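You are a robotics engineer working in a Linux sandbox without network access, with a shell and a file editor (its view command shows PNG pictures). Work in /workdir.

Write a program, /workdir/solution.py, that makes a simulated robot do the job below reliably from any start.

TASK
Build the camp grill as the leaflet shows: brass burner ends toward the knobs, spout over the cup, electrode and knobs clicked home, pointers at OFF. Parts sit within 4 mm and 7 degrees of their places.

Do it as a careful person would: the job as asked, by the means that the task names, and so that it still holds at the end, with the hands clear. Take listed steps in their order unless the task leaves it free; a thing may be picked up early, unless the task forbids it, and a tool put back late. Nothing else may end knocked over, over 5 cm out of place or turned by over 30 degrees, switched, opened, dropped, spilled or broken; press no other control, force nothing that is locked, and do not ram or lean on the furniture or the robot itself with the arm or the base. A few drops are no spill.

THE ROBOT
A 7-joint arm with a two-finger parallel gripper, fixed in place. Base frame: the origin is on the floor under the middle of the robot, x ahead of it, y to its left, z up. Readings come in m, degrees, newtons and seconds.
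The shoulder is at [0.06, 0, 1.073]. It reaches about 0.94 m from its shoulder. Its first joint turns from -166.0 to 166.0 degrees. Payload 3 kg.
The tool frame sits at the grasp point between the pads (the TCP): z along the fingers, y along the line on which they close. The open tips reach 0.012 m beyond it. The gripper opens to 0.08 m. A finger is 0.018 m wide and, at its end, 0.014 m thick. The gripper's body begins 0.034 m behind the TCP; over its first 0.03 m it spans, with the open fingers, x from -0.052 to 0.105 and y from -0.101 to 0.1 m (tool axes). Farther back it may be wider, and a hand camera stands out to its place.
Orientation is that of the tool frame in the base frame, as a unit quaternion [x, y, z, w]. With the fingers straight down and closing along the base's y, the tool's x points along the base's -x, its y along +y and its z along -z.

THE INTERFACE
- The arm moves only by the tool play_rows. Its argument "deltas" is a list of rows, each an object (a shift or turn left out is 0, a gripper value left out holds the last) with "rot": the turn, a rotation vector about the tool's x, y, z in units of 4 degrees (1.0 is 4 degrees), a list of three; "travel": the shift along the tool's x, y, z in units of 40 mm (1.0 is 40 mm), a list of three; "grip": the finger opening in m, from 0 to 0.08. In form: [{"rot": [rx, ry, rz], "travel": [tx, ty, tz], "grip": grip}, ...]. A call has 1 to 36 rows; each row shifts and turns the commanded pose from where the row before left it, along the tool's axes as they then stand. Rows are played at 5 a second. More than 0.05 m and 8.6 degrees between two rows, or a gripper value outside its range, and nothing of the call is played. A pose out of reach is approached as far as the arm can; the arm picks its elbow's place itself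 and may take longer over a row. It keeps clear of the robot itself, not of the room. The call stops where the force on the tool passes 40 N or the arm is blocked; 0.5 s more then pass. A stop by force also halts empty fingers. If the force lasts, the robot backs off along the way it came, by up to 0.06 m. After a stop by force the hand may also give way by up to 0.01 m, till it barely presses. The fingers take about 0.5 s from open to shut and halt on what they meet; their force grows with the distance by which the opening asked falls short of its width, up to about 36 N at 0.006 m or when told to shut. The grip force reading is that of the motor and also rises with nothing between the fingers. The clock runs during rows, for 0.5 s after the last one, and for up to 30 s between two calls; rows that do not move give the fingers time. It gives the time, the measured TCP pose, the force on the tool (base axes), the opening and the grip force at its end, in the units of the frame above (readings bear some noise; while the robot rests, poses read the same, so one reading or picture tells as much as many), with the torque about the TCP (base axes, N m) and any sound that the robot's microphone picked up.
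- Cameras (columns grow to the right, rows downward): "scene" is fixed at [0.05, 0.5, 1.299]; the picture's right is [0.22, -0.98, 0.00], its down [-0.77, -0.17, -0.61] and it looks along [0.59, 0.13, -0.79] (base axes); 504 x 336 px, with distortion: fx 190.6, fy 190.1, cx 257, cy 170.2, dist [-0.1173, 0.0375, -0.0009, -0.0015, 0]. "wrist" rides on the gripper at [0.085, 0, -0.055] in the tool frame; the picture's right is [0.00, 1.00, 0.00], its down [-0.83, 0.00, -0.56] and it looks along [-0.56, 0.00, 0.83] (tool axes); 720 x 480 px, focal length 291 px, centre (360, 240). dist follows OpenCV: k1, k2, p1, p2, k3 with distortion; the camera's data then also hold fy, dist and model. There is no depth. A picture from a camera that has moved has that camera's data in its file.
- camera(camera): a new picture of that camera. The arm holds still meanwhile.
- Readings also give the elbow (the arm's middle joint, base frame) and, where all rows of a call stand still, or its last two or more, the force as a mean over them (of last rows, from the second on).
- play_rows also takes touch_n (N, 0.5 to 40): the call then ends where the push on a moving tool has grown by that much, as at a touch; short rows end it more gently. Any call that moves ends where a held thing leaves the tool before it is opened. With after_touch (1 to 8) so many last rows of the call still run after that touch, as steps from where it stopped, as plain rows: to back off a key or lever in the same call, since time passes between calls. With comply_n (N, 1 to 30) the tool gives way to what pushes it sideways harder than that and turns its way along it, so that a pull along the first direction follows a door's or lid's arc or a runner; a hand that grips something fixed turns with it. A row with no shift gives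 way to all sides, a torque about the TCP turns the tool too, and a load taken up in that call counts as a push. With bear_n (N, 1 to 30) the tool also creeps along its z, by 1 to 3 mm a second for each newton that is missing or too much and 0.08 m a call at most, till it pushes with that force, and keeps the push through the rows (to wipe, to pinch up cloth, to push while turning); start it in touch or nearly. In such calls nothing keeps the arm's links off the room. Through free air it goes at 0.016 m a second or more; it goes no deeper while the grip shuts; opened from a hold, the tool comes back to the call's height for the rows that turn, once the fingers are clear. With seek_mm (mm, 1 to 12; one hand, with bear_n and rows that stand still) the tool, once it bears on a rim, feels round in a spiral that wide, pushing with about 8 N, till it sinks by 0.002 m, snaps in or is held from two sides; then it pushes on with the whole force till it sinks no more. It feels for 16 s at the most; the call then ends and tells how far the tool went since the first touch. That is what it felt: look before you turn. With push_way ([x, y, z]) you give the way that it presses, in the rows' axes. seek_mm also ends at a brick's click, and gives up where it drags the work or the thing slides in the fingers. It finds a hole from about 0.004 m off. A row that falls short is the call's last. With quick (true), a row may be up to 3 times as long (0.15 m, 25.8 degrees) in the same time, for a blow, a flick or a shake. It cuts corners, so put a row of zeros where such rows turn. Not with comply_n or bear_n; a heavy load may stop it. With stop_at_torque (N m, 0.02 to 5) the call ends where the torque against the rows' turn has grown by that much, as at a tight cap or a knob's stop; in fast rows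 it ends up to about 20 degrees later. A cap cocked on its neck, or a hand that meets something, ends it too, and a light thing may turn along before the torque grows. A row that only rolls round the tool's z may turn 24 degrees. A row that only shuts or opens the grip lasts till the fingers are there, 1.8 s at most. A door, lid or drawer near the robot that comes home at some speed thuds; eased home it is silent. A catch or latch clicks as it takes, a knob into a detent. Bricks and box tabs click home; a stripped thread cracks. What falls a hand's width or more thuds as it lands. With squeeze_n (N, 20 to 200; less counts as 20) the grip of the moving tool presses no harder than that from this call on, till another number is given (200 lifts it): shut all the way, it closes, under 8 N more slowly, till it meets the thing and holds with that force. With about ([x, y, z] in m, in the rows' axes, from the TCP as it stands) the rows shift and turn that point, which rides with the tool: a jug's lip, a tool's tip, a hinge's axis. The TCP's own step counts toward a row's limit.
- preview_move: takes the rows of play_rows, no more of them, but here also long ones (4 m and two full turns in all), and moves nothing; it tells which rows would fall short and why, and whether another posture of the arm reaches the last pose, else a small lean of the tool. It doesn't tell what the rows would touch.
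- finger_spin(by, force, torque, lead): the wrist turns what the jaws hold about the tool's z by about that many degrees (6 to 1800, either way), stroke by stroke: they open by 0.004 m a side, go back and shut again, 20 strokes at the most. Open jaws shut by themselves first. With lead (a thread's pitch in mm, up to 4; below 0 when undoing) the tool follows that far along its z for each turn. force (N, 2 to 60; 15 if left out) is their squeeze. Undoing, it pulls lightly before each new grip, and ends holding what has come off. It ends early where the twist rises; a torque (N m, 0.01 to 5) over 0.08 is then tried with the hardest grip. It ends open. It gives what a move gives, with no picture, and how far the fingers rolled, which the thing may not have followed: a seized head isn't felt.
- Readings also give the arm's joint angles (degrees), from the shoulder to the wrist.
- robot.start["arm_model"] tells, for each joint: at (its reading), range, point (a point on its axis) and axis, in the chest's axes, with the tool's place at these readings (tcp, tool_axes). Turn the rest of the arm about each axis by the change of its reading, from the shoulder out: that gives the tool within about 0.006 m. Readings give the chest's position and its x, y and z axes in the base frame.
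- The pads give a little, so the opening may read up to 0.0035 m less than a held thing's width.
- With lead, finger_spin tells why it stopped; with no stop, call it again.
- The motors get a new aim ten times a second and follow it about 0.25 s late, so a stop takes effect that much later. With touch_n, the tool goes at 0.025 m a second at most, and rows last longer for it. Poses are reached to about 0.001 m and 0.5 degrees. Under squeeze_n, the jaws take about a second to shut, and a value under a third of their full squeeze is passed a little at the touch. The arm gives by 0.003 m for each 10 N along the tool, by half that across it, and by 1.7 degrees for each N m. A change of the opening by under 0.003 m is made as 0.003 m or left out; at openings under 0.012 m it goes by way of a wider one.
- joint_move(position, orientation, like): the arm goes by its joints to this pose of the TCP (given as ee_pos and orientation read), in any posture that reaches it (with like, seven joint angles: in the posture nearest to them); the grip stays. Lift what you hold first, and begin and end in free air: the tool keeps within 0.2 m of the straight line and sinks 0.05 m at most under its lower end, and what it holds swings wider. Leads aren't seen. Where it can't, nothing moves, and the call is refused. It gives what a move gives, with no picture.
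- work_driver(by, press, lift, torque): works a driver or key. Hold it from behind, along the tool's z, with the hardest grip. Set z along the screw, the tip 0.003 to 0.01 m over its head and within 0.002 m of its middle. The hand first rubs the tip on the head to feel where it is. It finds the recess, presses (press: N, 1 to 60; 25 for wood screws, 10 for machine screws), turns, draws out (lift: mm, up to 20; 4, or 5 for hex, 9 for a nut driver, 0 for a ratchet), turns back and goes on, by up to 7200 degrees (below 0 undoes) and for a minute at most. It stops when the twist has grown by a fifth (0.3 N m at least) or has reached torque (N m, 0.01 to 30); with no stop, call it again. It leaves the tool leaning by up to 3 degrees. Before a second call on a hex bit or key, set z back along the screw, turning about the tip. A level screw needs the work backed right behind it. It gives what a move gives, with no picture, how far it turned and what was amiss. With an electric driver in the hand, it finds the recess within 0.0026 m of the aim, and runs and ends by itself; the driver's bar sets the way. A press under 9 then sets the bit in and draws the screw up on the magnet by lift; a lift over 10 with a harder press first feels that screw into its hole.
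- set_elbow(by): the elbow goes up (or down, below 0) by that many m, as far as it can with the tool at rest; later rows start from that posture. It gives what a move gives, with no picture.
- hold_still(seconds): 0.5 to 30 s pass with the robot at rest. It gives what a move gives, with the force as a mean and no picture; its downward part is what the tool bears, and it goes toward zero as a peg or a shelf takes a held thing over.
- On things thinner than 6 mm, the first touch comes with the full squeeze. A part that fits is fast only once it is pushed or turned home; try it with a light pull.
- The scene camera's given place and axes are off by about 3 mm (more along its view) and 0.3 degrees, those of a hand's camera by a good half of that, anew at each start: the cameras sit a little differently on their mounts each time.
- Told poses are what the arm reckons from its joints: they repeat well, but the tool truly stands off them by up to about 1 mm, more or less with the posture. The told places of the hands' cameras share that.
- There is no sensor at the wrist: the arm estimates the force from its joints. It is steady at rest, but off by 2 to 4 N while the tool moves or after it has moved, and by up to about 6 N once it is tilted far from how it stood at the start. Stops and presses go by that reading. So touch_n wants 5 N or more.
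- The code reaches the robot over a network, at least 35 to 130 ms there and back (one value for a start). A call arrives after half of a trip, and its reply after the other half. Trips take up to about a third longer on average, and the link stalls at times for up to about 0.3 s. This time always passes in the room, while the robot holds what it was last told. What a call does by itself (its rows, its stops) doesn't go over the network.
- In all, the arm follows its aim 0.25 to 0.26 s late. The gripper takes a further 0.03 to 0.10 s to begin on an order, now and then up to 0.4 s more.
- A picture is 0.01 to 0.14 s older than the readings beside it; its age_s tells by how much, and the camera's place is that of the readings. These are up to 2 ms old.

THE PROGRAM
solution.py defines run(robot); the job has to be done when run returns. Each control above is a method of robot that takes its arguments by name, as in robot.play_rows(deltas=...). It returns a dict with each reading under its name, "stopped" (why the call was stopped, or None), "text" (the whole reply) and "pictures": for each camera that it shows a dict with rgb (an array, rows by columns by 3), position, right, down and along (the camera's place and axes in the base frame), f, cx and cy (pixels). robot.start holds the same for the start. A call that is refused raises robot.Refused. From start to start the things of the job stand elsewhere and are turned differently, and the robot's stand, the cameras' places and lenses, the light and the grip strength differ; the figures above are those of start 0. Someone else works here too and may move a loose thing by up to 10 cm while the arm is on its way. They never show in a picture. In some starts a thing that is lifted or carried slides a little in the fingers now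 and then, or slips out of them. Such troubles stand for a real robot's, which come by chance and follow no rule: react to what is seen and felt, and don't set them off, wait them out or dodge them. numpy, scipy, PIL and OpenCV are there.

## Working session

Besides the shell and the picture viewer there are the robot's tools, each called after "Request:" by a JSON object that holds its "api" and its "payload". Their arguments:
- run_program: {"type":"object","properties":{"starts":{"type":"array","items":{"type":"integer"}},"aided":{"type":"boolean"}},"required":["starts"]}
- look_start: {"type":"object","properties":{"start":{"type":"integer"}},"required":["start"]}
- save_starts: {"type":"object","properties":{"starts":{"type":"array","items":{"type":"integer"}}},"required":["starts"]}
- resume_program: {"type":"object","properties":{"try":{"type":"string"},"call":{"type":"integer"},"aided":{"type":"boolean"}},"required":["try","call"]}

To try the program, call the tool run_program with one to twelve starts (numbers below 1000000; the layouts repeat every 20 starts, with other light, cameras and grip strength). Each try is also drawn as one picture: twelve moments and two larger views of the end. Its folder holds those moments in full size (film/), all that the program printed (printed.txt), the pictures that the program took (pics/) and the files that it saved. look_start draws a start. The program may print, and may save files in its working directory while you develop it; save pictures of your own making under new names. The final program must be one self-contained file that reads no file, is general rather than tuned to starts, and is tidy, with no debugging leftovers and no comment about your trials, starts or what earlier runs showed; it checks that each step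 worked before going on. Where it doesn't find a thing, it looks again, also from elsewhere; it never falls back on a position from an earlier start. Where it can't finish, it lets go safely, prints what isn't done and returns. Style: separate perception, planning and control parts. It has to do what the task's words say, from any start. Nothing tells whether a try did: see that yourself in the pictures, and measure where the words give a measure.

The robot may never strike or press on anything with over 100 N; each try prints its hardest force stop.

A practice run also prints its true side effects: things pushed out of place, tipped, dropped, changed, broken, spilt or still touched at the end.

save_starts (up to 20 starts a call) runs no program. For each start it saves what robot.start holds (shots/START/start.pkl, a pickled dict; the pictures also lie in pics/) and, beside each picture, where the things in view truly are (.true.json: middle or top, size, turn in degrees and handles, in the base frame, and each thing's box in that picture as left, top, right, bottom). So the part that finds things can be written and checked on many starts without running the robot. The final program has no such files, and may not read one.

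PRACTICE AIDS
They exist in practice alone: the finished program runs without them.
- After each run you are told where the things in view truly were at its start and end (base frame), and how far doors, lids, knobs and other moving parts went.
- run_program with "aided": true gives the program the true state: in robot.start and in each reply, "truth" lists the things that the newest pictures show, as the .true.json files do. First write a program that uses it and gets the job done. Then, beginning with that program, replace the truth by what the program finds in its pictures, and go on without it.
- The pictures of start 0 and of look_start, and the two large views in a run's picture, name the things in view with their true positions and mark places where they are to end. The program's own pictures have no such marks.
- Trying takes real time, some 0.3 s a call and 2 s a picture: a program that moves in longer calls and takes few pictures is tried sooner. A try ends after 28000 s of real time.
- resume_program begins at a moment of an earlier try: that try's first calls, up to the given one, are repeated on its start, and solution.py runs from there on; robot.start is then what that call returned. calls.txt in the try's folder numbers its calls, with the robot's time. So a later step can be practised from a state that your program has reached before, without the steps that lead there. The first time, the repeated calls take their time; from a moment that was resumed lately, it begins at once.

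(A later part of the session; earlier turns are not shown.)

View /workdir/tmp/a.png

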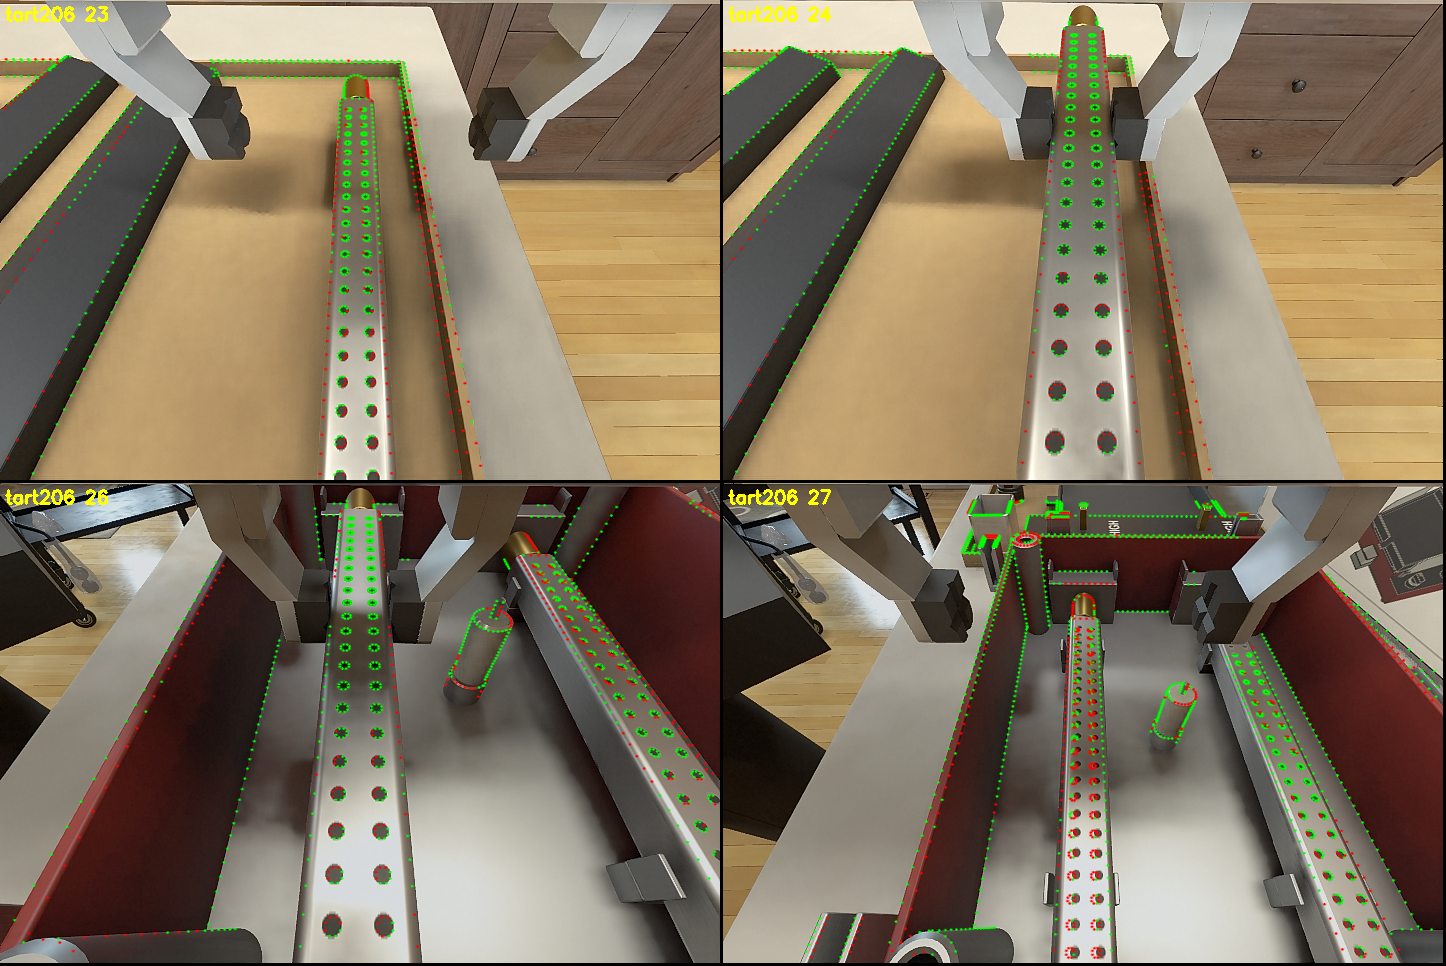

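```bash
cd /workdir && ls && wc -l src/* && sed -n 1,400p src/40_world.py
```

```text
dev
pics
runs
shots
solution.py
src
start0
tmp
    17 src/00_head.py
   219 src/10_geometry.py
   245 src/20_models.py
   205 src/25_kinds.py
    67 src/27_relief.py
   229 src/30_fit.py
   247 src/35_search.py
   250 src/40_world.py
    72 src/50_kinematics.py
   455 src/60_planner.py
    97 src/70_arm.py
   198 src/75_scout.py
   200 src/80_hands.py
   118 src/90_job.py
  2619 total
# ----------------------------------------------------------------------------
# Perception: what stands where
# ----------------------------------------------------------------------------

SURELY_FOUND, FOUND, STILL_THERE, WORTH_A_LOOK, GONE = 0.58, 0.45, 0.38, 0.22, 0.17
HELD_FAST, WRENCHED = (0.3, 0.2, 0.4, 0.15, 0.15, 0.2), (0.4, 0.3, 1.0, 0.3, 1.0, 0.3)
SLID, PIVOTED = (0.05, 0.2, 2.0, 0.15, 0.05, 0.2), (0.05, 0.2, 0.1, 0.15, 2.0, 0.2)
UNMOVED, STANDING = (0.3, 0.3, 0.1, 0.02, 0.02, 0.05), (5, 5, 0.3, 0.05, 0.05, 4)
ASKEW = (5, 5, 3, 3, 3, 4)
ROUND_ABOUT = np.vstack([ring_points(np.zeros(3), UP, radius, count)[0] for radius, count in ((7, 6), (14, 10))])
WORK_AREA = (400.0, 380.0), 620.0
CLIPS = [(tray, guard, shift(x, y, TRAY_FLOOR)) for tray, guard, length
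         in ((PLATE_TRAY, LONG_GUARD, 190), (BURNER_TRAY, SHORT_GUARD, 130)) for x, y in GUARD_CLIPS[length]]
PACKED_IN = {PLATE: PLATE_TRAY, CUP: PLATE_TRAY, KNOB: PLATE_TRAY, ELECTRODE: PLATE_TRAY,
             SHIELD: BURNER_TRAY, BURNER: BURNER_TRAY}


def as_handed_over(kind):
    """A tray with the wind guards in its clips."""
    shape = Shape(4)
    shape.attach(kind.shape, frame(), True)
    for tray, guard, clip in CLIPS:
        if tray is kind:
            shape.attach(guard.shape, clip, True)
    return replace(kind, shape=shape)


@dataclass(eq=False)
class Thing:
    kind: Kind
    pose: np.ndarray
    seat: int = None            # the number of the kind's seat, once it is in place
    support: float = 0.0

    @property
    def middle(self):
        return apply(self.pose, self.kind.shape.middle)


class World:
    """The things on the table, as last seen."""

    def __init__(self):
        self.things = []
        self.filled = set()     # the seats that parts have been put in: (kind, number)

    def all(self, kind):
        return [thing for thing in self.things if thing.kind is kind]

    def one(self, kind):
        return next(iter(self.all(kind)), None)

    def loose(self, kind):
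        return [thing for thing in self.all(kind) if thing.seat is None]

    def free_seats(self, kind):
        return [seat for seat in range(len(kind.seats)) if all(thing.seat != seat for thing in self.all(kind))]

    def others(self, *left_out):
        return [(thing.kind.shape, thing.pose) for thing in self.things if thing not in left_out]

    def seat_pose(self, kind, seat):
        return self.one(FIREBOX).pose @ kind.seats[seat]

    def seated_in(self, thing):
        return [part for part in self.things if part.seat is not None and thing.kind is FIREBOX]

    def base_of(self, thing):
        return thing if thing.seat is None else self.one(FIREBOX)

    def lying_on(self, thing):
        """The loose parts whose middles are over the firebox, a tray or the plate."""
        if thing.kind is not FIREBOX and not thing.kind.floor:
            return []
        low, high = thing.kind.shape.hull.min(0), thing.kind.shape.hull.max(0) + (0, 0, 100)
        middles = {part: apply(inverse(thing.pose), part.middle) for part in self.things
                   if part.kind.grips and part.seat is None and part is not thing}
        return [part for part, middle in middles.items() if ((middle > low) & (middle < high)).all()]

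    def place(self, thing, pose):
        """Notes a thing's new pose; the parts in it go along, and those on it if it has truly moved."""
        for part in self.seated_in(thing) + self.lying_on(thing) * int(gap(pose, thing.pose)[0] > 2.5):
            part.pose = pose @ inverse(thing.pose) @ part.pose
        thing.pose = pose

    def scene(self, thing, marked=(PLATE,)):
        """The thing's shape, and what else there is. The firebox or a tray is one body with the parts in it."""
        is_tray = thing.kind in (PLATE_TRAY, BURNER_TRAY)
        parts, shape = self.lying_on(thing) if is_tray else self.seated_in(thing), Shape(4)
        for part in [thing, *parts]:
            with_marks = part is thing or is_tray or part.kind in marked
            shape.attach(part.kind.shape, inverse(thing.pose) @ part.pose, with_marks)
        return shape, self.others(thing, *parts)

    def refit(self, thing, views, reach=8):
        """Fits a thing anew near where it was last seen; tells whether it is there."""
        def fitted(guess, slack, doubt, reach=reach):
            pose = fit_pose(views, shape, guess, slack, (reach, (reach + 3) / 2, 3, 2, 2), others)
            return support(views, shape, pose, others, 0.75) - doubt, pose

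        (shape, others), is_part = self.scene(thing), bool(thing.kind.grips)
        guesses = [(thing.pose, 0.0)]
        if thing.kind.reversal is not None and thing.seat is None:
            guesses.append((thing.pose @ thing.kind.reversal, 0.02))
        slacks = [(STANDING, 0.0), (ASKEW, 0.12)] if is_part else [(UNMOVED, 0.0), (STANDING, 0.06)]
        found = [fitted(guess, slack, doubt + handicap) for guess, handicap in guesses for slack, doubt in slacks]
        if is_part:
            found.append(fitted(thing.pose, STANDING, -0.01, 2.5))
        if max(quality for quality, _ in found) < SURELY_FOUND and reach > 4:
            found += [fitted(shift(*offset) @ thing.pose, STANDING, 0.1) for offset in ROUND_ABOUT]
            found += [fitted(raised(thing.pose, height), ASKEW, 0.12) for height in (-12, -6, 6, 12) if is_part]
        thing.support, pose = max(found, key=lambda entry: entry[0])
        if thing.support > STILL_THERE:
            self.place(thing, by_its_spout(views, pose, others) if thing.kind is PLATE else pose)
            if len(views) > 1 and any(part.kind is PLATE for part in self.seated_in(thing)):
                self._fit_under_plate(thing, views)
        return thing.support > STILL_THERE

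    def refresh(self, thing, views):
        """Takes out a small error in a thing's pose, if the views show enough of it."""
        if self.in_view(thing, views):
            self.refit(thing, views, 4)

    def _fit_under_plate(self, firebox, views):
        """The plate has play on its posts; views from several sides tell where the firebox itself is."""
        (shape, others), plate = self.scene(firebox, ()), self.one(PLATE)
        poses = [fit_pose(views, shape, firebox.pose @ shift(x, y), UNMOVED, (3, 2, 2), others, anchor=firebox.pose)
                 for x, y in grid_of((0, -2, 2), (0, -2, 2))]
        plate_pose = plate.pose
        self.place(firebox, max(poses, key=lambda pose: edge_support(views, shape, pose, others)[0]
                                - 0.02 * gap(pose, firebox.pose)[0]))
        plate.pose = plate_pose

    def add(self, kind, found, needed=FOUND):
        """Notes the finds that are good enough. One in a seat counts as seated, unless it has yet to click home."""
        for quality, pose in found:
            if quality > needed and len(self.all(kind)) < kind.count:
                if not any(overlap(kind.shape, thing.pose, pose) for thing in self.all(kind)):
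                    seats = [seat for seat in self.free_seats(kind) if self.sits_well(Thing(kind, pose, seat), 2)
                             and (not kind.push or (kind, seat) in self.filled)]
                    self.things.append(Thing(kind, pose, *seats[:1]))

    def find_furnishings(self, views):
        """Finds the firebox, the leaflet and the two trays."""
        overview = Overview(views, *WORK_AREA, 4.0)
        for kind in (FIREBOX, LEAFLET):
            if not self.all(kind):
                self.add(kind, candidates(overview, kind, [shift(z=TABLE_TOP)], self.others(), 4))
        kinds = [kind for kind in (PLATE_TRAY, BURNER_TRAY) if not self.all(kind)]
        options = [candidates(overview, as_handed_over(kind), [shift(z=TABLE_TOP)], self.others(), 4) for kind in kinds]
        choices = [choice for choice in product(*options)
                   if len(choice) < 2 or not overlap(PLATE_TRAY.shape, choice[0][1], choice[1][1])]
        best = max(choices, key=lambda choice: sum(quality for quality, _ in choice), default=())
        for kind, (quality, pose) in zip(kinds, best):
            self.add(kind, [(quality + 0.1, pose)])

    def settle(self, thing, views):
        """Fits a tray or the leaflet closely, before anything has been taken from it."""
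        shape, others = as_handed_over(thing.kind).shape, self.others(thing)
        poses = [fit_pose(views, shape, thing.pose @ shift(x, y), RESTING, (3, 2, 2), others)
                 for x, y in grid_of((0, -3, 3), (0, -3, 3))]
        thing.pose = max(poses, key=lambda pose: edge_support(views, shape, pose, others)[0])

    def clips(self, kind):
        return [self.one(tray).pose @ clip for tray, guard, clip in CLIPS if guard is kind and self.all(tray)]

    def find_parts(self, views, needed=FOUND):
        """Looks for the parts that are missing, in and round the trays they are packed in."""
        for kind in self.missing():
            self.add(kind, ranked(views, kind, self.clips(kind), self.others()), needed)
        overviews = {tray: Overview(views, self.one(tray).pose[:3, 3], 300, 2.0)
                     for tray in (PLATE_TRAY, BURNER_TRAY) if self.all(tray)}
        for kind, tray in PACKED_IN.items():
            if tray in overviews and len(self.all(kind)) < kind.count:
                rests = [raised(rest, TABLE_TOP + TRAY_FLOOR) for rest in kind.packed]
                self.add(kind, candidates(overviews[tray], kind, rests, self.others()), needed)

    def missing(self):
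        return [kind for kind in ORDER if len(self.all(kind)) < kind.count]

    def in_view(self, thing, views):
        shape, others = self.scene(thing)
        return edge_support(views, shape, thing.pose, others)[1] > min(len(shape.points) / 2, 150)

    def is_gone(self, thing, view):
        """Whether the view shows the thing's place, but not the thing."""
        shape, others = self.scene(thing)
        return self.in_view(thing, [view]) and support([view], shape, thing.pose, others, 0.75) < GONE

    def find_moved(self, thing, views):
        """Looks for the firebox, a tray or the leaflet round where it stood; tells whether it was found."""
        shape, others = self.scene(thing)
        found = candidates(Overview(views, thing.pose[:3, 3], 360, 3.0), replace(thing.kind, shape=shape),
                           [shift(z=TABLE_TOP)], others if thing.kind is FIREBOX else [])
        found = [pose for quality, pose in found if gap(pose, thing.pose)[0] < 160 and quality > STILL_THERE]
        if found:
            turned = thing.kind.floor and gap(found[0], thing.pose)[1] > 90
            self.place(thing, found[0] @ turn(z=180 * bool(turned)))
        return bool(found)

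    def strays(self, kind, views, centre, half_width, number, guesses=()):
        """Where a part may be that has fallen any way up on whatever is near: (support, pose), likeliest first."""
        def borne(finds):
            return distinct(shape, [find for find in finds if relief.room(find[1], skin, 4)[0, 0] < 12])

        shape, others, relief = kind.shape, self.others(), Relief(self.others(*self.all(LEAFLET)), 0)
        views = [unexplained(view, others) for view in views]
        skin, size = shape.skin(6), np.ptp(shape.hull, axis=0).max()
        overview = Overview(views, centre, half_width + size / 2, 4.0 if size > 100 else 2.5)
        found = [entry for rest in kind.falls for entry in overview.fallen_poses(
            shape, rest, 360, relief, size > 100, 3 * number)]
        guesses = [*guesses, *self.clips(kind),
                   *(self.one(FIREBOX).pose @ pose for pose in (*kind.seats, *kind.stands)),
                   *(pose for _, pose in sorted(found, key=merit, reverse=True)[:120])]
        finds = borne(weighed(views, shape, guess, others) for guess in guesses
                      if np.abs(apply(guess, shape.middle)[:2] - centre[:2]).max() < half_width)
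        finds = borne(make_out(views, shape, pose, others) for _, pose in finds[:number])
        return [(support(views, shape, pose, others, 0.6) * min(1.0, evidence / 60), unrolled(kind, pose))
                for evidence, pose in finds]

    def as_noted(self, thing, views):
        return self.refit(thing, views) and self.sits_well(thing)

    def sits_well(self, thing, within=3.5):
        """Whether a part that was seated is still near enough to its seat."""
        if thing.seat is None:
            return True
        shape, seat = thing.kind.shape, self.seat_pose(thing.kind, thing.seat)
        angle = min(gap(thing.pose, pose)[1] for pose in turned_alike(thing.kind, seat, 2))
        return np.linalg.norm(thing.middle - apply(seat, shape.middle)) < within and angle < 6


def find_in_hand(view, shape, expected):
    """How well the picture bears out a held thing, and its pose in the tool frame.

    It may have slid down or pivoted; one picture tells these apart only if each is tried by itself first.
    """
    def fitted(x, z, angle, slack, doubt):
        guess = pivot @ shift(x, 0, z) @ turn(y=angle) @ inverse(pivot) @ view.tool @ expected
        pose = fit_pose([view], shape, guess, slack, (4, 4, 3, 2, 2), pivot=pivot)
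        return support([view], shape, pose, colourless=0.75) - doubt, inverse(view.tool) @ pose

    pivot = view.tool @ turn(y=np.degrees(np.arctan2(-view.tool[2, 0], -view.tool[2, 2])))
    found = [fitted(0, 0, 0, HELD_FAST, 0.0), *(fitted(0, z, 0, SLID, 0.07) for z in (-4, -2, 1, 2.5, 4, 6, 8, 10, 12)),
             *(fitted(0, 0, angle, PIVOTED, 0.1) for angle in (-12, -8, -5, -2.5, 2.5, 5, 8, 12))]
    if max(found, key=merit)[0] < 0.65:
        found += [fitted(x, z, angle, WRENCHED, 0.15 + abs(x) / 100)
                  for x, z, angle in grid_of((0, -2.5, 2.5, -5, 5, -8, 8), (-3, 0, 3, 6), (-12, -6, 0, 6, 12))]
        found += [fitted(0, 0, angle * side, WRENCHED, 0.15) for angle in range(16, 60, 5) for side in SIDES]
    return max(found, key=merit)
```

```bash
cd /workdir && cat src/25_kinds.py
```

```text
# ----------------------------------------------------------------------------
# Models: how each kind of thing rests, is gripped and is seated
# ----------------------------------------------------------------------------

def tool_down(heading, pitch=0.0):
    """Fingers down with the camera looking toward heading; pitch leans the fingers that way."""
    return turn(z=heading) @ turn(y=180 - pitch)


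@dataclass(eq=False)
class Grip:
    tool: np.ndarray            # the tool's pose in the part's frame
    width: float
    cost: float = 0.0
    tilt: float = 0.0           # how far the part is tipped up while it is carried
    bottoms: bool = False       # the fingertips go down till they touch
    doubt: float = 0.0          # by how much the part may turn out narrower
    becomes: "Grip" = None      # the grip that results, if the fingers turn the part as they shut

    @property
    def result(self):
        return self.becomes or self


@dataclass(eq=False)
class Kind:
    name: str
    shape: Shape
    count: int = 1
    span: float = 360.0         # the turn after which it looks the same
    round: bool = False
    reversal: np.ndarray = None  # the turn after which it looks only nearly the same
    packed: tuple = (frame(),)  # how it may lie in its tray
    rests: tuple = (frame(),)   # how it may lie on a level top
    falls: tuple = ()           # in which attitudes it is looked for after a fall
    floor: float = None         # the height of its floor, if parts may be laid on that
    grips: tuple = ()
    spare_grips: tuple = ()     # those that only serve to lay it down elsewhere
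    presses: tuple = ()         # where the fingertips may rest on it to slide it
    seats: tuple = ()           # its places in the firebox's frame
    stands: tuple = ()          # places there from which a lying one can be taken to its seat
    entry: float = 0.0          # how far above its seat it meets its guides
    way_in: tuple = ()          # the poses through which it goes into its guides, in the seat's frame
    aside: float = 0.0          # how far from the side it must be looked at, being thin
    squeeze: float = 200.0
    push: float = 0.0           # the force that clicks it home


def turned_alike(kind, pose, step=30):
    """The poses at which a part sits just as well as at this one; a round one is turned in steps."""
    return [pose @ turn(z=angle) for angle in np.arange(0, 360, step if kind.round else kind.span)]


def unrolled(kind, pose):
    """The pose of a round part, told with its y upward as for its grips."""
    return max(turned_alike(kind, pose, 2), key=lambda alike: alike[2, 1]) if kind.round else pose


def pinches(points, headings, width, pitches=(0,), cost=0.0, reach_cost=0.01):
    """Grips from above; those near the part's middle and with an upright tool cost least."""
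    return [Grip(shift(*point) @ tool_down(heading, pitch), width,
                 cost + reach_cost * np.hypot(*point[:2]) + abs(pitch) / 30)
            for point in points for heading in headings for pitch in pitches]


def presses_on(points, headings, opening, cost=0.0):
    """Poses with the fingertips resting on these points."""
    return [Grip(shift(*point) @ tool_down(heading, pitch) @ shift(-8 * np.sign(pitch), 0, -FINGER_TIP), opening,
                 cost + np.hypot(*point[:2]) / 100 + abs(pitch) / 30)
            for point in points for heading in headings for pitch in (0, -15, 15, -30, 30, -42)]


def rolled(*angles, spins=(0,)):
    return [turn(x=angle) @ turn(z=spin) for angle in angles for spin in spins]


def lying(rest, grips):
    """Grips that are told for a part lying as in rest, in the part's own frame."""
    return [replace(grip, tool=inverse(rest) @ grip.tool) for grip in grips]


ALONG_Y, ALONG_X, ALL_ROUND = (0, 180), (90, 270), range(0, 360, 30)
LEANS = (0, -10, 10, -20, 20)
ON_ITS_SIDE = shift(0, 22, 6.5) @ turn(x=90)


def electrode_kind():
    """A lying electrode is first stood in a post. A hemmed-in one is pinched by its ends, above its pins."""
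    across = [Grip(shift(0, -along, 14 + abs(pitch) / 6.5) @ tool_down(90, pitch), 13,
                   abs(pitch) / 30 + abs(along - 2) / 10)
              for along in (2, 6, -2) for pitch in (0, -10, 10, 20)]
    off_middle = [Grip(shift(0, -along, FINGER_TIP + tip) @ tool_down(heading), 13, abs(along) / 10 + tip / 5)
                  for along in (1, 6, 10, 14, 17, -4, -8, -12, -15) for heading in ALONG_X for tip in (2, 5, 8)]
    by_ends = [Grip(shift(0, -0.75, 6.5) @ tool_down(heading, pitch) @ shift(aside, 0, -FINGER_TIP - above), 26.5,
                    above + abs(pitch) / 40 + (aside / 6) ** 2, bottoms=True)
               for heading, pitch, above, aside
               in grid_of(ALONG_Y, range(-30, 31, 10), (2.8, 4.2), (0, -3.5, 3.5, -6, 6))]
    return Kind("electrode", electrode_shape(), round=True, reversal=shift(z=45.5) @ turn(y=180),
                packed=(shift(z=2), ON_ITS_SIDE), rests=(ON_ITS_SIDE,),
                falls=rolled(0, 25, 50, 70, 90, 110, 130, 155, 180),
                grips=pinches([(0, 0, 29)], ALL_ROUND, 13, (0, -15, 15)) + lying(ON_ITS_SIDE, across),
                spare_grips=lying(ON_ITS_SIDE, off_middle + by_ends), seats=(shift(0, 0, 22.5),), entry=9, push=25,
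                stands=[shift(x, y, POST_TOP - 9.5) for x, y in POSTS])


def tipped(angle):
    """The plate in its own frame, opened like a lid about its back pins, or its front pins for an angle below 0."""
    hinge = shift(0, 78 * np.sign(angle), 2.5)
    return raised(hinge, 10 * np.sin(np.radians(abs(angle)))) @ turn(x=-angle) @ inverse(hinge)


def left_to_tip(pose, angle):
    """What is left of the angle for a plate that may already lean that way."""
    leaning = np.degrees(np.arcsin(-pose[2, 1] * np.sign(angle)))
    return np.sign(angle) * np.clip(abs(angle) - leaning, 0, abs(angle))


def hanging(pose, grip):
    """A part that lies at the pose, as it is carried off in this grip."""
    return pose @ tipped(left_to_tip(pose, grip.tilt))


def plate_grips():
    """Held level by its rim the plate pries the fingers open, so it is carried hanging."""
    return [Grip(shift(x, 86 * side, 26 + abs(pitch) / 11) @ tool_down(heading, pitch), 4,
                 (40 - tilt) / 8 + (x / 25) ** 2 + abs(pitch) / 5, -side * tilt, True)
            for x, side in ((0, 1), (-25, 1), (25, 1), (-20, -1), (20, -1), (-35, -1), (35, -1))
            for heading, pitch, tilt in grid_of(ALONG_Y, (0, -28, 28), (40, 34, 28, 22, 15))]


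def scoop(grip, angle):
    """The grip for a guard that lies flat: one finger comes in under its top edge and lifts it to the other."""
    edge = shift(0, 0, 68)
    tool = edge @ turn(x=-angle) @ shift(0, 34.5 * np.sign(angle)) @ inverse(edge) @ grip.tool
    return Grip(tool, 72, grip.cost + 2, becomes=grip)


def guard_kind(name, length):
    """A guard has little play lengthwise: one corner goes in first and is slid to its channel's end.

    One that lies flat is pinched by its edges and laid across a corner of the plate, to be scooped up from there.
    """
    seats, corner = GUARD_SEATS[length], shift(length / 2)
    slanted = corner @ turn(y=np.degrees(13 / length)) @ inverse(corner)
    way_in = [shift(x, 0, z) @ slanted for x, z in ((-4.5, 28), (-4.5, 15), (2.2, 15))]
    way_in += [shift(2.2, 0, 14), shift(z=8)]
    points = grid_of(np.linspace(22 - length / 2, length / 2 - 22, 7), (0,), (61,))
    grips = [grip for pitch in (12, 22, 0, -12, 32, -22, 42)
             for grip in pinches(points, ALONG_Y, 2.8, (pitch,), (abs(pitch - 12) - abs(pitch)) / 30, 0.025)]
    scoops = [scoop(grip, angle) for grip in grips for angle in (20, -20, 31, -31) if abs(grip.tool[0, 3]) < 30]
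    flat = [shift(z=1.4) @ turn(x=90) @ turn(z=angle) @ shift(z=-34) for angle in (0, 180)]
    by_edges = [Grip(shift(x, 34 * np.sign(roll), tip) @ turn(x=roll)
                     @ shift(0, -34 * np.sign(roll), FINGER_TIP) @ tool_down(heading),
                     68 - roll ** 2 / 120, abs(x) / 15 + tip / 2 + abs(roll) / 20, bottoms=True)
                for x, heading, tip, roll in grid_of((0, -15, 15, -30, 30), ALONG_Y, (0.8, 1.8), (0, -7, 7, -14, 14))]
    presses = presses_on([(0, 0, 2.8)], ALONG_X, 60) + presses_on(
        grid_of(np.linspace(22 - length / 2, length / 2 - 22, 5), (0,), (2.8,)), ALL_ROUND, 14, 0.5)
    stands = [shift(105 * x, 75 * y, PLATE_SEAT + 30) @ turn(z=np.degrees(np.arctan2(x, -y)) + skew) @ flat[0]
              for x, y, skew in grid_of(SIDES, SIDES, (0, -20, 20, -40, 40))]
    return Kind(name, guard_shape(length), len(seats), 180, rests=rolled(90, -90), grips=grips + scoops,
                falls=rolled(0, 15, 30, 45, 90, 135, 150, 165),
                spare_grips=lying(flat[0], by_edges) + lying(flat[1], by_edges),
                presses=lying(flat[0], presses) + lying(flat[1], presses),
                seats=seats, stands=stands, entry=22, way_in=way_in, aside=60)


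PLATE_SEAT = 73.3
FIREBOX = Kind("firebox", firebox_shape())
LEAFLET = Kind("leaflet", leaflet_shape())
BURNER_TRAY = Kind("burner tray", tray_shape(260, 130), floor=TRAY_FLOOR)
PLATE_TRAY = Kind("plate tray", tray_shape(270, 190, holder=True), floor=TRAY_FLOOR)
ELECTRODE = electrode_kind()
BURNER = Kind("burner", burner_shape(), 2, reversal=turn(z=180),
              rests=rolled(0, 90, 180, 270), falls=rolled(0, 35, -35, 90, 180, 270),
              grips=pinches(grid_of((0, -20, 20, -40, 40), (0,), (16,)), ALONG_Y, 20, LEANS),
              presses=[press for rest, top in zip(rolled(0, 90, 180, 270), (8, 10, 8, 10)) for press in lying(
                  rest @ shift(z=-8), presses_on(grid_of((-12, 30, -55), (0,), (top,)), ALONG_X, 50)
                  + presses_on(grid_of((-85, -45, 20, 60), (0,), (top,)), ALL_ROUND, 2, 1.0))],
              seats=[shift(0, 45 * side, 29) for side in SIDES], entry=11)
SHIELD = Kind("flame shield", shield_shape(), 2, 180, rests=rolled(0, 156, -156), falls=rolled(0, 30, 70, 120, 156),
              grips=pinches(grid_of((0, -25, 25, -50, 50), (0,), (14,)), ALONG_Y, 40)
              + pinches(grid_of((0, -25, 25, -50, 50), (0,), (15.2,)), ALONG_Y, 40, (-10, 10), 0.6),
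              presses=pinches([(0, 14 * side, 16.7 + FINGER_TIP) for side in SIDES], ALONG_X, 70, LEANS)
              + [press for side in SIDES for press in lying(turn(x=156 * side) @ shift(0, -9.2 * side, -13.2),
                                                            pinches([(0, 0, FINGER_TIP)], ALONG_X, 70, LEANS))],
              seats=[shift(0, 45 * side, 52) for side in SIDES], entry=10)
CUP = Kind("grease cup", cup_shape(), span=180,
           rests=rolled(0, 180) + rolled(90, spins=(0, 90, 180, 270)),
           falls=rolled(0, 180) + rolled(30, 60, 90, spins=(0, 90)),
           grips=pinches([(0, 0, 31)], ALONG_X, 55.2, LEANS)
           + pinches([(-27, 0, 31), (27, 0, 31)], ALONG_X, 1.2, LEANS, 1.0)
           + pinches([(0, -19, 31), (0, 19, 31)], ALONG_Y, 1.2, LEANS, 1.0),
           seats=(shift(0, -118, 29),), entry=16, squeeze=20)
KNOB = Kind("knob", knob_shape(), 2, reversal=turn(z=180),
            rests=rolled(0, 131, -131, 180) + rolled(90, spins=range(0, 360, 5)),
            falls=rolled(0, 131, 180) + rolled(35, spins=(0, 90, 180, 270)) + rolled(90, spins=range(0, 180, 30)),
            grips=pinches([(0, 0, 31.8)], ALONG_Y, 11) + pinches([(0, 0, 32.6)], ALONG_Y, 11, (-10, 10), 0.8),
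            spare_grips=pinches([(0, 0, 15)], ALL_ROUND, 33, cost=1.5),
            seats=[shift(165, 45 * side, 61.5) for side in SIDES], entry=14, push=25)
PLATE = Kind("cooking plate", plate_shape(), falls=rolled(0, 28, -28), floor=12.7, grips=plate_grips(),
             seats=(shift(z=PLATE_SEAT),), entry=9)
SHORT_GUARD = guard_kind("short wind guard", 130)
LONG_GUARD = guard_kind("long wind guard", 190)

ORDER = (ELECTRODE, BURNER, SHIELD, CUP, KNOB, PLATE, LONG_GUARD, SHORT_GUARD)
```

```bash
cd /workdir && cat src/80_hands.py src/90_job.py
```

```text
# ----------------------------------------------------------------------------
# Control: taking, sliding and putting
# ----------------------------------------------------------------------------

GIVE = 0.3      # how far the arm gives along the tool, in mm for each N


class Handler:
    """Takes parts and puts them down."""

    def __init__(self, scout):
        self.scout = scout
        self.arm, self.world, self.planner = scout.arm, scout.world, scout.planner

    def sink(self, goal, heights, touch=7, way=UP):
        """Comes down in stages, each of which takes out the error left; tells how far short a touch stopped it."""
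        for height in heights:
            left = (self.arm.pose - goal)[:3, 3] @ way - height
            if left > -2 and not self.arm.move(shift(*height * way) @ goal, np.clip(left / 6, 1.2, 5), touch_n=touch):
                break
        return (self.arm.pose - goal)[:3, 3] @ way

    def rise(self, goal, way=UP):
        """Eases off along way, and goes on to the goal."""
        clear = shift(*15 * way) @ self.arm.pose
        self.arm.play(self.arm.rows([clear], 4) + self.arm.rows([goal], 12, clear))

    def withdraw(self, opening):
        """Lets go with the fingers at this opening, and opens them fully once they are clear."""
        self.arm.set_fingers(opening)
        self.rise(self.planner.standoff(self.arm.pose, 60), way_out(self.arm.pose))
        self.arm.set_fingers(80)

    def tool_for(self, pose):
        return pose @ inverse(self.scout.hold)

    def guide(self, poses, step, touch):
        """Takes the held part through the poses."""
        self.arm.play(self.arm.rows([self.tool_for(pose) for pose in poses], step), touch_n=touch)

    def tilt_over(self, pose):
        return tilt_of(inverse(pose) @ self.arm.pose @ self.scout.hold)

    def swing(self, pose, share):
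        """Tips the held plate about its far pins to this share of the grip's tilt; other parts stay as they are."""
        tilt = left_to_tip(pose, self.scout.grip.tilt)
        if abs(tilt) > 2:
            shares = np.linspace(min(self.tilt_over(pose) / abs(tilt), 1), share, 9)
            self.guide([raised(pose @ tipped(share * tilt), 1.5 + 2 * share) for share in shares], 15, 14)

    def aim_at(self, thing, planning):
        """Looks at the thing from ever closer; ends just above it, with the plan for it."""
        views, plan = [], None
        for distance, aside in ((100, thing.kind.aside), (35, 0), (35, 0), (35, 0)):
            plan = planning(thing) or plan
            if plan is None:
                raise Amiss(thing, "can't be gripped where it lies")
            pose = self.planner.standoff(thing.pose @ plan.grip.tool, distance, aside)
            if len(views) > 1 and max(gap(self.arm.pose, pose)) < 8:
                break
            self.scout.travel(pose)
            if len(views) < 3:
                views.append(self.scout.look())
                self.scout.confirm(thing, views)
        return plan

    def slide(self, thing, plan):
        """Draws the thing along the plan's way with the fingertips resting on it."""
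        arm, press = self.arm, thing.pose @ plan.grip.tool
        arm.set_fingers(plan.opening)
        if abs(self.sink(press, (12, 4, -5), 5)) < 3.5:
            offset = arm.pose[2, 3] - press[2, 3]
            way = [raised(thing.pose @ step @ plan.grip.tool, offset) for step in plan.way[1:]]
            arm.play(arm.rows(way, 6), bear_n=6, push_way=(-press[2, :3]).tolist())
            thing.pose = raised(arm.pose, -offset) @ inverse(plan.grip.tool)
        self.withdraw(plan.opening)

    def close_on(self, thing, plan):
        """Brings the fingers round the thing and shuts them."""
        arm, goal = self.arm, thing.pose @ plan.grip.tool
        way = way_out(goal)
        arm.set_fingers(plan.opening)
        self.sink(goal, (14, 6), way=way)
        unloaded, heights = arm.force @ way, (-4,) if plan.grip.bottoms else (0, 0)
        short = self.sink(goal, heights, 6, way)
        if short > 2:
            raise Trouble(f"the fingers met something beside the {thing.kind.name}")
        if arm.force @ way - unloaded > 2 or plan.grip.tilt:
            arm.move(shift(*(0.8 if arm.stopped else 0.8 + short - heights[-1]) * way) @ arm.pose)
        arm.set_fingers(0, squeeze_n=thing.kind.squeeze)
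        arm.rest()
        if not -4 - plan.grip.doubt < arm.opening - plan.grip.result.width < 2.5 + plan.grip.doubt / 2:
            raise Trouble(f"the fingers missed the {thing.kind.name}")

    def take(self, thing, planning):
        """Picks the thing up as the planning says; tells where it is to go."""
        arm, scout = self.arm, self.scout
        for _ in range(3):
            plan = self.aim_at(thing, planning)
            if plan.way is None:
                break
            self.slide(thing, plan)
        else:
            raise Trouble(f"the {thing.kind.name} did not slide free")
        self.close_on(thing, plan)
        error = (inverse(arm.pose) @ thing.pose - inverse(plan.grip.tool))[:3, 3] * (1, 0, 1)
        scout.load, scout.grip = thing, plan.grip.result
        scout.hold = shift(*error) @ inverse(scout.grip.tool)
        thing.pose = arm.pose @ scout.hold
        self.world.things.remove(thing)
        self.swing(thing.pose, 1)
        if not arm.play(arm.rows([thing.pose @ pose for pose in plan.swing], 20), touch_n=14):
            raise Trouble(f"the {thing.kind.name} met something on its way up")
        self.rise(raised(arm.pose, 30))
        scout.look()
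        return plan.place

    def hover(self, place):
        """The tool pose that has the held part over the place, clear of the host and the parts in it."""
        host = self.world.base_of(place.host)
        top = max(apply(thing.pose, thing.kind.shape.hull)[:, 2].max() for thing in [host, *self.world.seated_in(host)])
        bottom = apply(place.pose, self.scout.load.kind.shape.hull)[:, 2].min()
        return raised(self.tool_for(hanging(place.pose, self.scout.grip)), max(place.entry + 30, top + 15 - bottom))

    def put(self, place):
        """Brings the held part to the place and lets go of it there."""
        scout, kind = self.scout, self.scout.load.kind
        host, to_seat = self.world.base_of(place.host), place.seat is not None
        if len(place.swing):
            return self.lay_over(place)
        for aside in (0, 0, 1.2, -1.2, 0):
            scout.travel(self.hover(place))
            if not scout.follow(host):
                continue
            scout.travel(self.hover(place))
            self.sink(self.tool_for(hanging(place.pose, scout.grip)), (place.entry + 18, place.entry + 10))
            if scout.grip.tilt:
                return self.lay_plate(place.pose)
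            self.world.refresh(host, [scout.look()])
            aim = place.pose @ shift(y=aside * bool(place.entry))
            self.guide([aim @ pose for pose in kind.way_in if to_seat], 1.5, 12)
            if self.lower(self.tool_for(aim), place.entry, kind.push * to_seat) and self.is_level(place):
                return self.release(self.arm.pose @ scout.hold)
            self.rise(raised(self.arm.pose, place.entry + 15))
        raise Trouble(f"the {kind.name} did not go in")

    def lay_over(self, place):
        """Sets a hanging part on its end and lays it down, while it pivots in the fingers."""
        first, *others = [place.pose @ pose for pose in place.swing]
        self.scout.travel(raised(first, 40))
        self.sink(first, (15, 0))
        self.arm.play(self.arm.rows(others, 10), touch_n=20)
        self.release(place.pose)

    def lay_plate(self, pose):
        """Swings the plate down and lets go of it; if it then isn't home, it is taken anew from there."""
        self.swing(pose, 0)
        if self.tilt_over(pose) > 8:
            self.swing(pose, 1)
            self.rise(raised(self.arm.pose, 30))
            raise Trouble("the cooking plate met something on its way down")
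        if not self.arm.stopped:
            self.sink(self.tool_for(pose), (-4,))
        self.release(pose)

    def lower(self, goal, entry, push):
        """Lowers the part into its guides, feeling round if it meets a rim; tells whether it is home."""
        arm, clicks = self.arm, self.arm.clicks
        if not entry:
            return self.sink(goal, (6, 2, -6), 5) < 10
        down = (-goal[2, :3]).tolist()
        if self.sink(goal, (entry + 5, entry + 1, 3, -5)) > max(entry - 3, 3.5):
            arm.play([{}] * 8, bear_n=push or 8, seek_mm=3, push_way=down)
        if push and arm.clicks == clicks:
            arm.play([{}] * 8, bear_n=push, push_way=down)
            arm.move(raised(arm.pose, GIVE * push))
        return -4 < arm.pose[2, 3] - goal[2, 3] < max(3, entry / 3) and (not push or arm.clicks > clicks)

    def is_level(self, place):
        """Whether a held guard is down at both ends; on one channel's rim it pivots in the fingers and would fall."""
        if place.seat is None or not self.scout.load.kind.way_in:
            return True
        self.scout.look()
        return self.tilt_over(place.pose) < 4

    def put_back(self):
        """Sets the held part down where it came from."""
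        pose, grip = self.scout.load.pose, self.scout.grip
        self.scout.travel(raised(self.tool_for(hanging(pose, grip)), 35))
        if grip.tilt:
            return self.lay_plate(pose)
        self.sink(self.tool_for(pose), (12, 4, -8))
        self.release(self.arm.pose @ self.scout.hold)

    def release(self, pose):
        """Lets go of the held part, which then should be at this pose."""
        thing, self.scout.load = self.scout.load, None
        thing.pose = pose
        self.world.things.append(thing)
        self.withdraw(max(self.scout.grip.width, self.arm.opening) + RELEASE_GAP + 1.5)
# ----------------------------------------------------------------------------
# The job
# ----------------------------------------------------------------------------

MOST_MOVES, MOST_TROUBLES, MOST_WIDE_SEARCHES = 36, 14, 5


class Job:
    def __init__(self, robot):
        self.arm, self.world = Arm(robot), World()
        self.planner = Planner(self.arm.kinematics, self.world)
        self.scout = Scout(self.arm, self.world, self.planner)
        self.handler = Handler(self.scout)
        self.failures = (Trouble, robot.Refused)
        self.moves = 0

    def next_part(self, kind):
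        """A loose part of the kind: one that lies in the grill's way, or else the easiest."""
        loose, on_grill = self.world.loose(kind), self.world.lying_on(self.world.one(FIREBOX))
        if not loose:
            raise Trouble(f"no {kind.name} was found")
        return min(loose, key=lambda thing: (thing not in on_grill, cost_of(self.planner.seating(thing))))

    def advance(self, thing):
        """Takes a part to its seat or to a stopover, or clears the way to it."""
        hindrance = None
        if not is_roomy(self.planner.seating(thing)):
            self.scout.take_stock(self.scout.look_round(thing.middle, 160, (-45, 45)))
            if thing not in self.world.things:
                raise Amiss(thing)
            hindrance = self.planner.hindrance(thing)
        if hindrance:
            self.move(hindrance, self.planner.setting_down)
        else:
            self.move(thing, self.planner.best_plan)

    def move(self, thing, planning):
        """Takes a part to where the planning says, and checks the outcome."""
        world = self.world
        self.moves += 1
        place = self.handler.take(thing, planning)
        self.handler.put(place)
        views = [self.scout.look()]
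        world.refresh(world.base_of(place.host), views)
        if thing.kind.aside:
            self.scout.travel(self.planner.standoff(self.arm.pose, 30, thing.kind.aside))
            views.append(self.scout.look())
        thing.seat = place.seat
        world.filled.add((thing.kind, place.seat))
        if not world.as_noted(thing, views):
            raise Amiss(thing)
        if thing.kind is PLATE:
            self.inspect()
        print(f"{thing.kind.name} {'set down on the way' if thing.seat is None else 'in place'}")

    def empty_hand(self):
        if self.scout.load:
            self.handler.put_back()
        else:
            self.handler.withdraw(self.arm.opening + 4)

    def recover(self, trouble):
        """Empties the hand, gets clear and finds out anew how things stand."""
        under_hand = np.array([*self.arm.pose[:2, 3], TABLE_TOP + 20])
        point = trouble.thing.middle if isinstance(trouble, Amiss) else under_hand
        self.empty_hand()
        self.scout.track_down(point)

    def undone(self):
        return [kind for kind in ORDER if self.world.free_seats(kind)]

    def is_lost(self, kind):
        return not self.world.loose(kind) and self.scout.wide_searches >= MOST_WIDE_SEARCHES

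    def inspect(self):
        """Looks the grill over from three sides; parts that don't sit right are loose again."""
        self.scout.take_stock(self.scout.look_round(self.world.one(FIREBOX).middle, 230, (-70, 70, 0)))

    def build(self):
        """Works through the leaflet's steps; tells whether all are done."""
        trouble = None
        for _ in range(MOST_TROUBLES):
            try:
                if not self.world.all(FIREBOX):
                    self.scout.get_bearings()
                elif trouble:
                    self.recover(trouble)
                while self.undone():
                    if self.moves == MOST_MOVES or self.is_lost(self.undone()[0]):
                        return False
                    self.advance(self.next_part(self.undone()[0]))
                self.inspect()
                if self.undone():
                    raise Trouble(f"the {self.undone()[0].name} is out of place")
                return True
            except self.failures as error:
                print(error)
                trouble = error
                if isinstance(error, Dropped):
                    self.scout.load = None
        return False

    def give_up(self):
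        """Sets down what is held and takes the hand away."""
        try:
            if self.world.all(FIREBOX):
                self.empty_hand()
        except self.failures as error:
            print(error)
        print("not done:", ", ".join(kind.name for kind in self.undone()) or "the last check")


def run(robot):
    job = Job(robot)
    if job.build():
        print("the grill is built")
    else:
        job.give_up()
```

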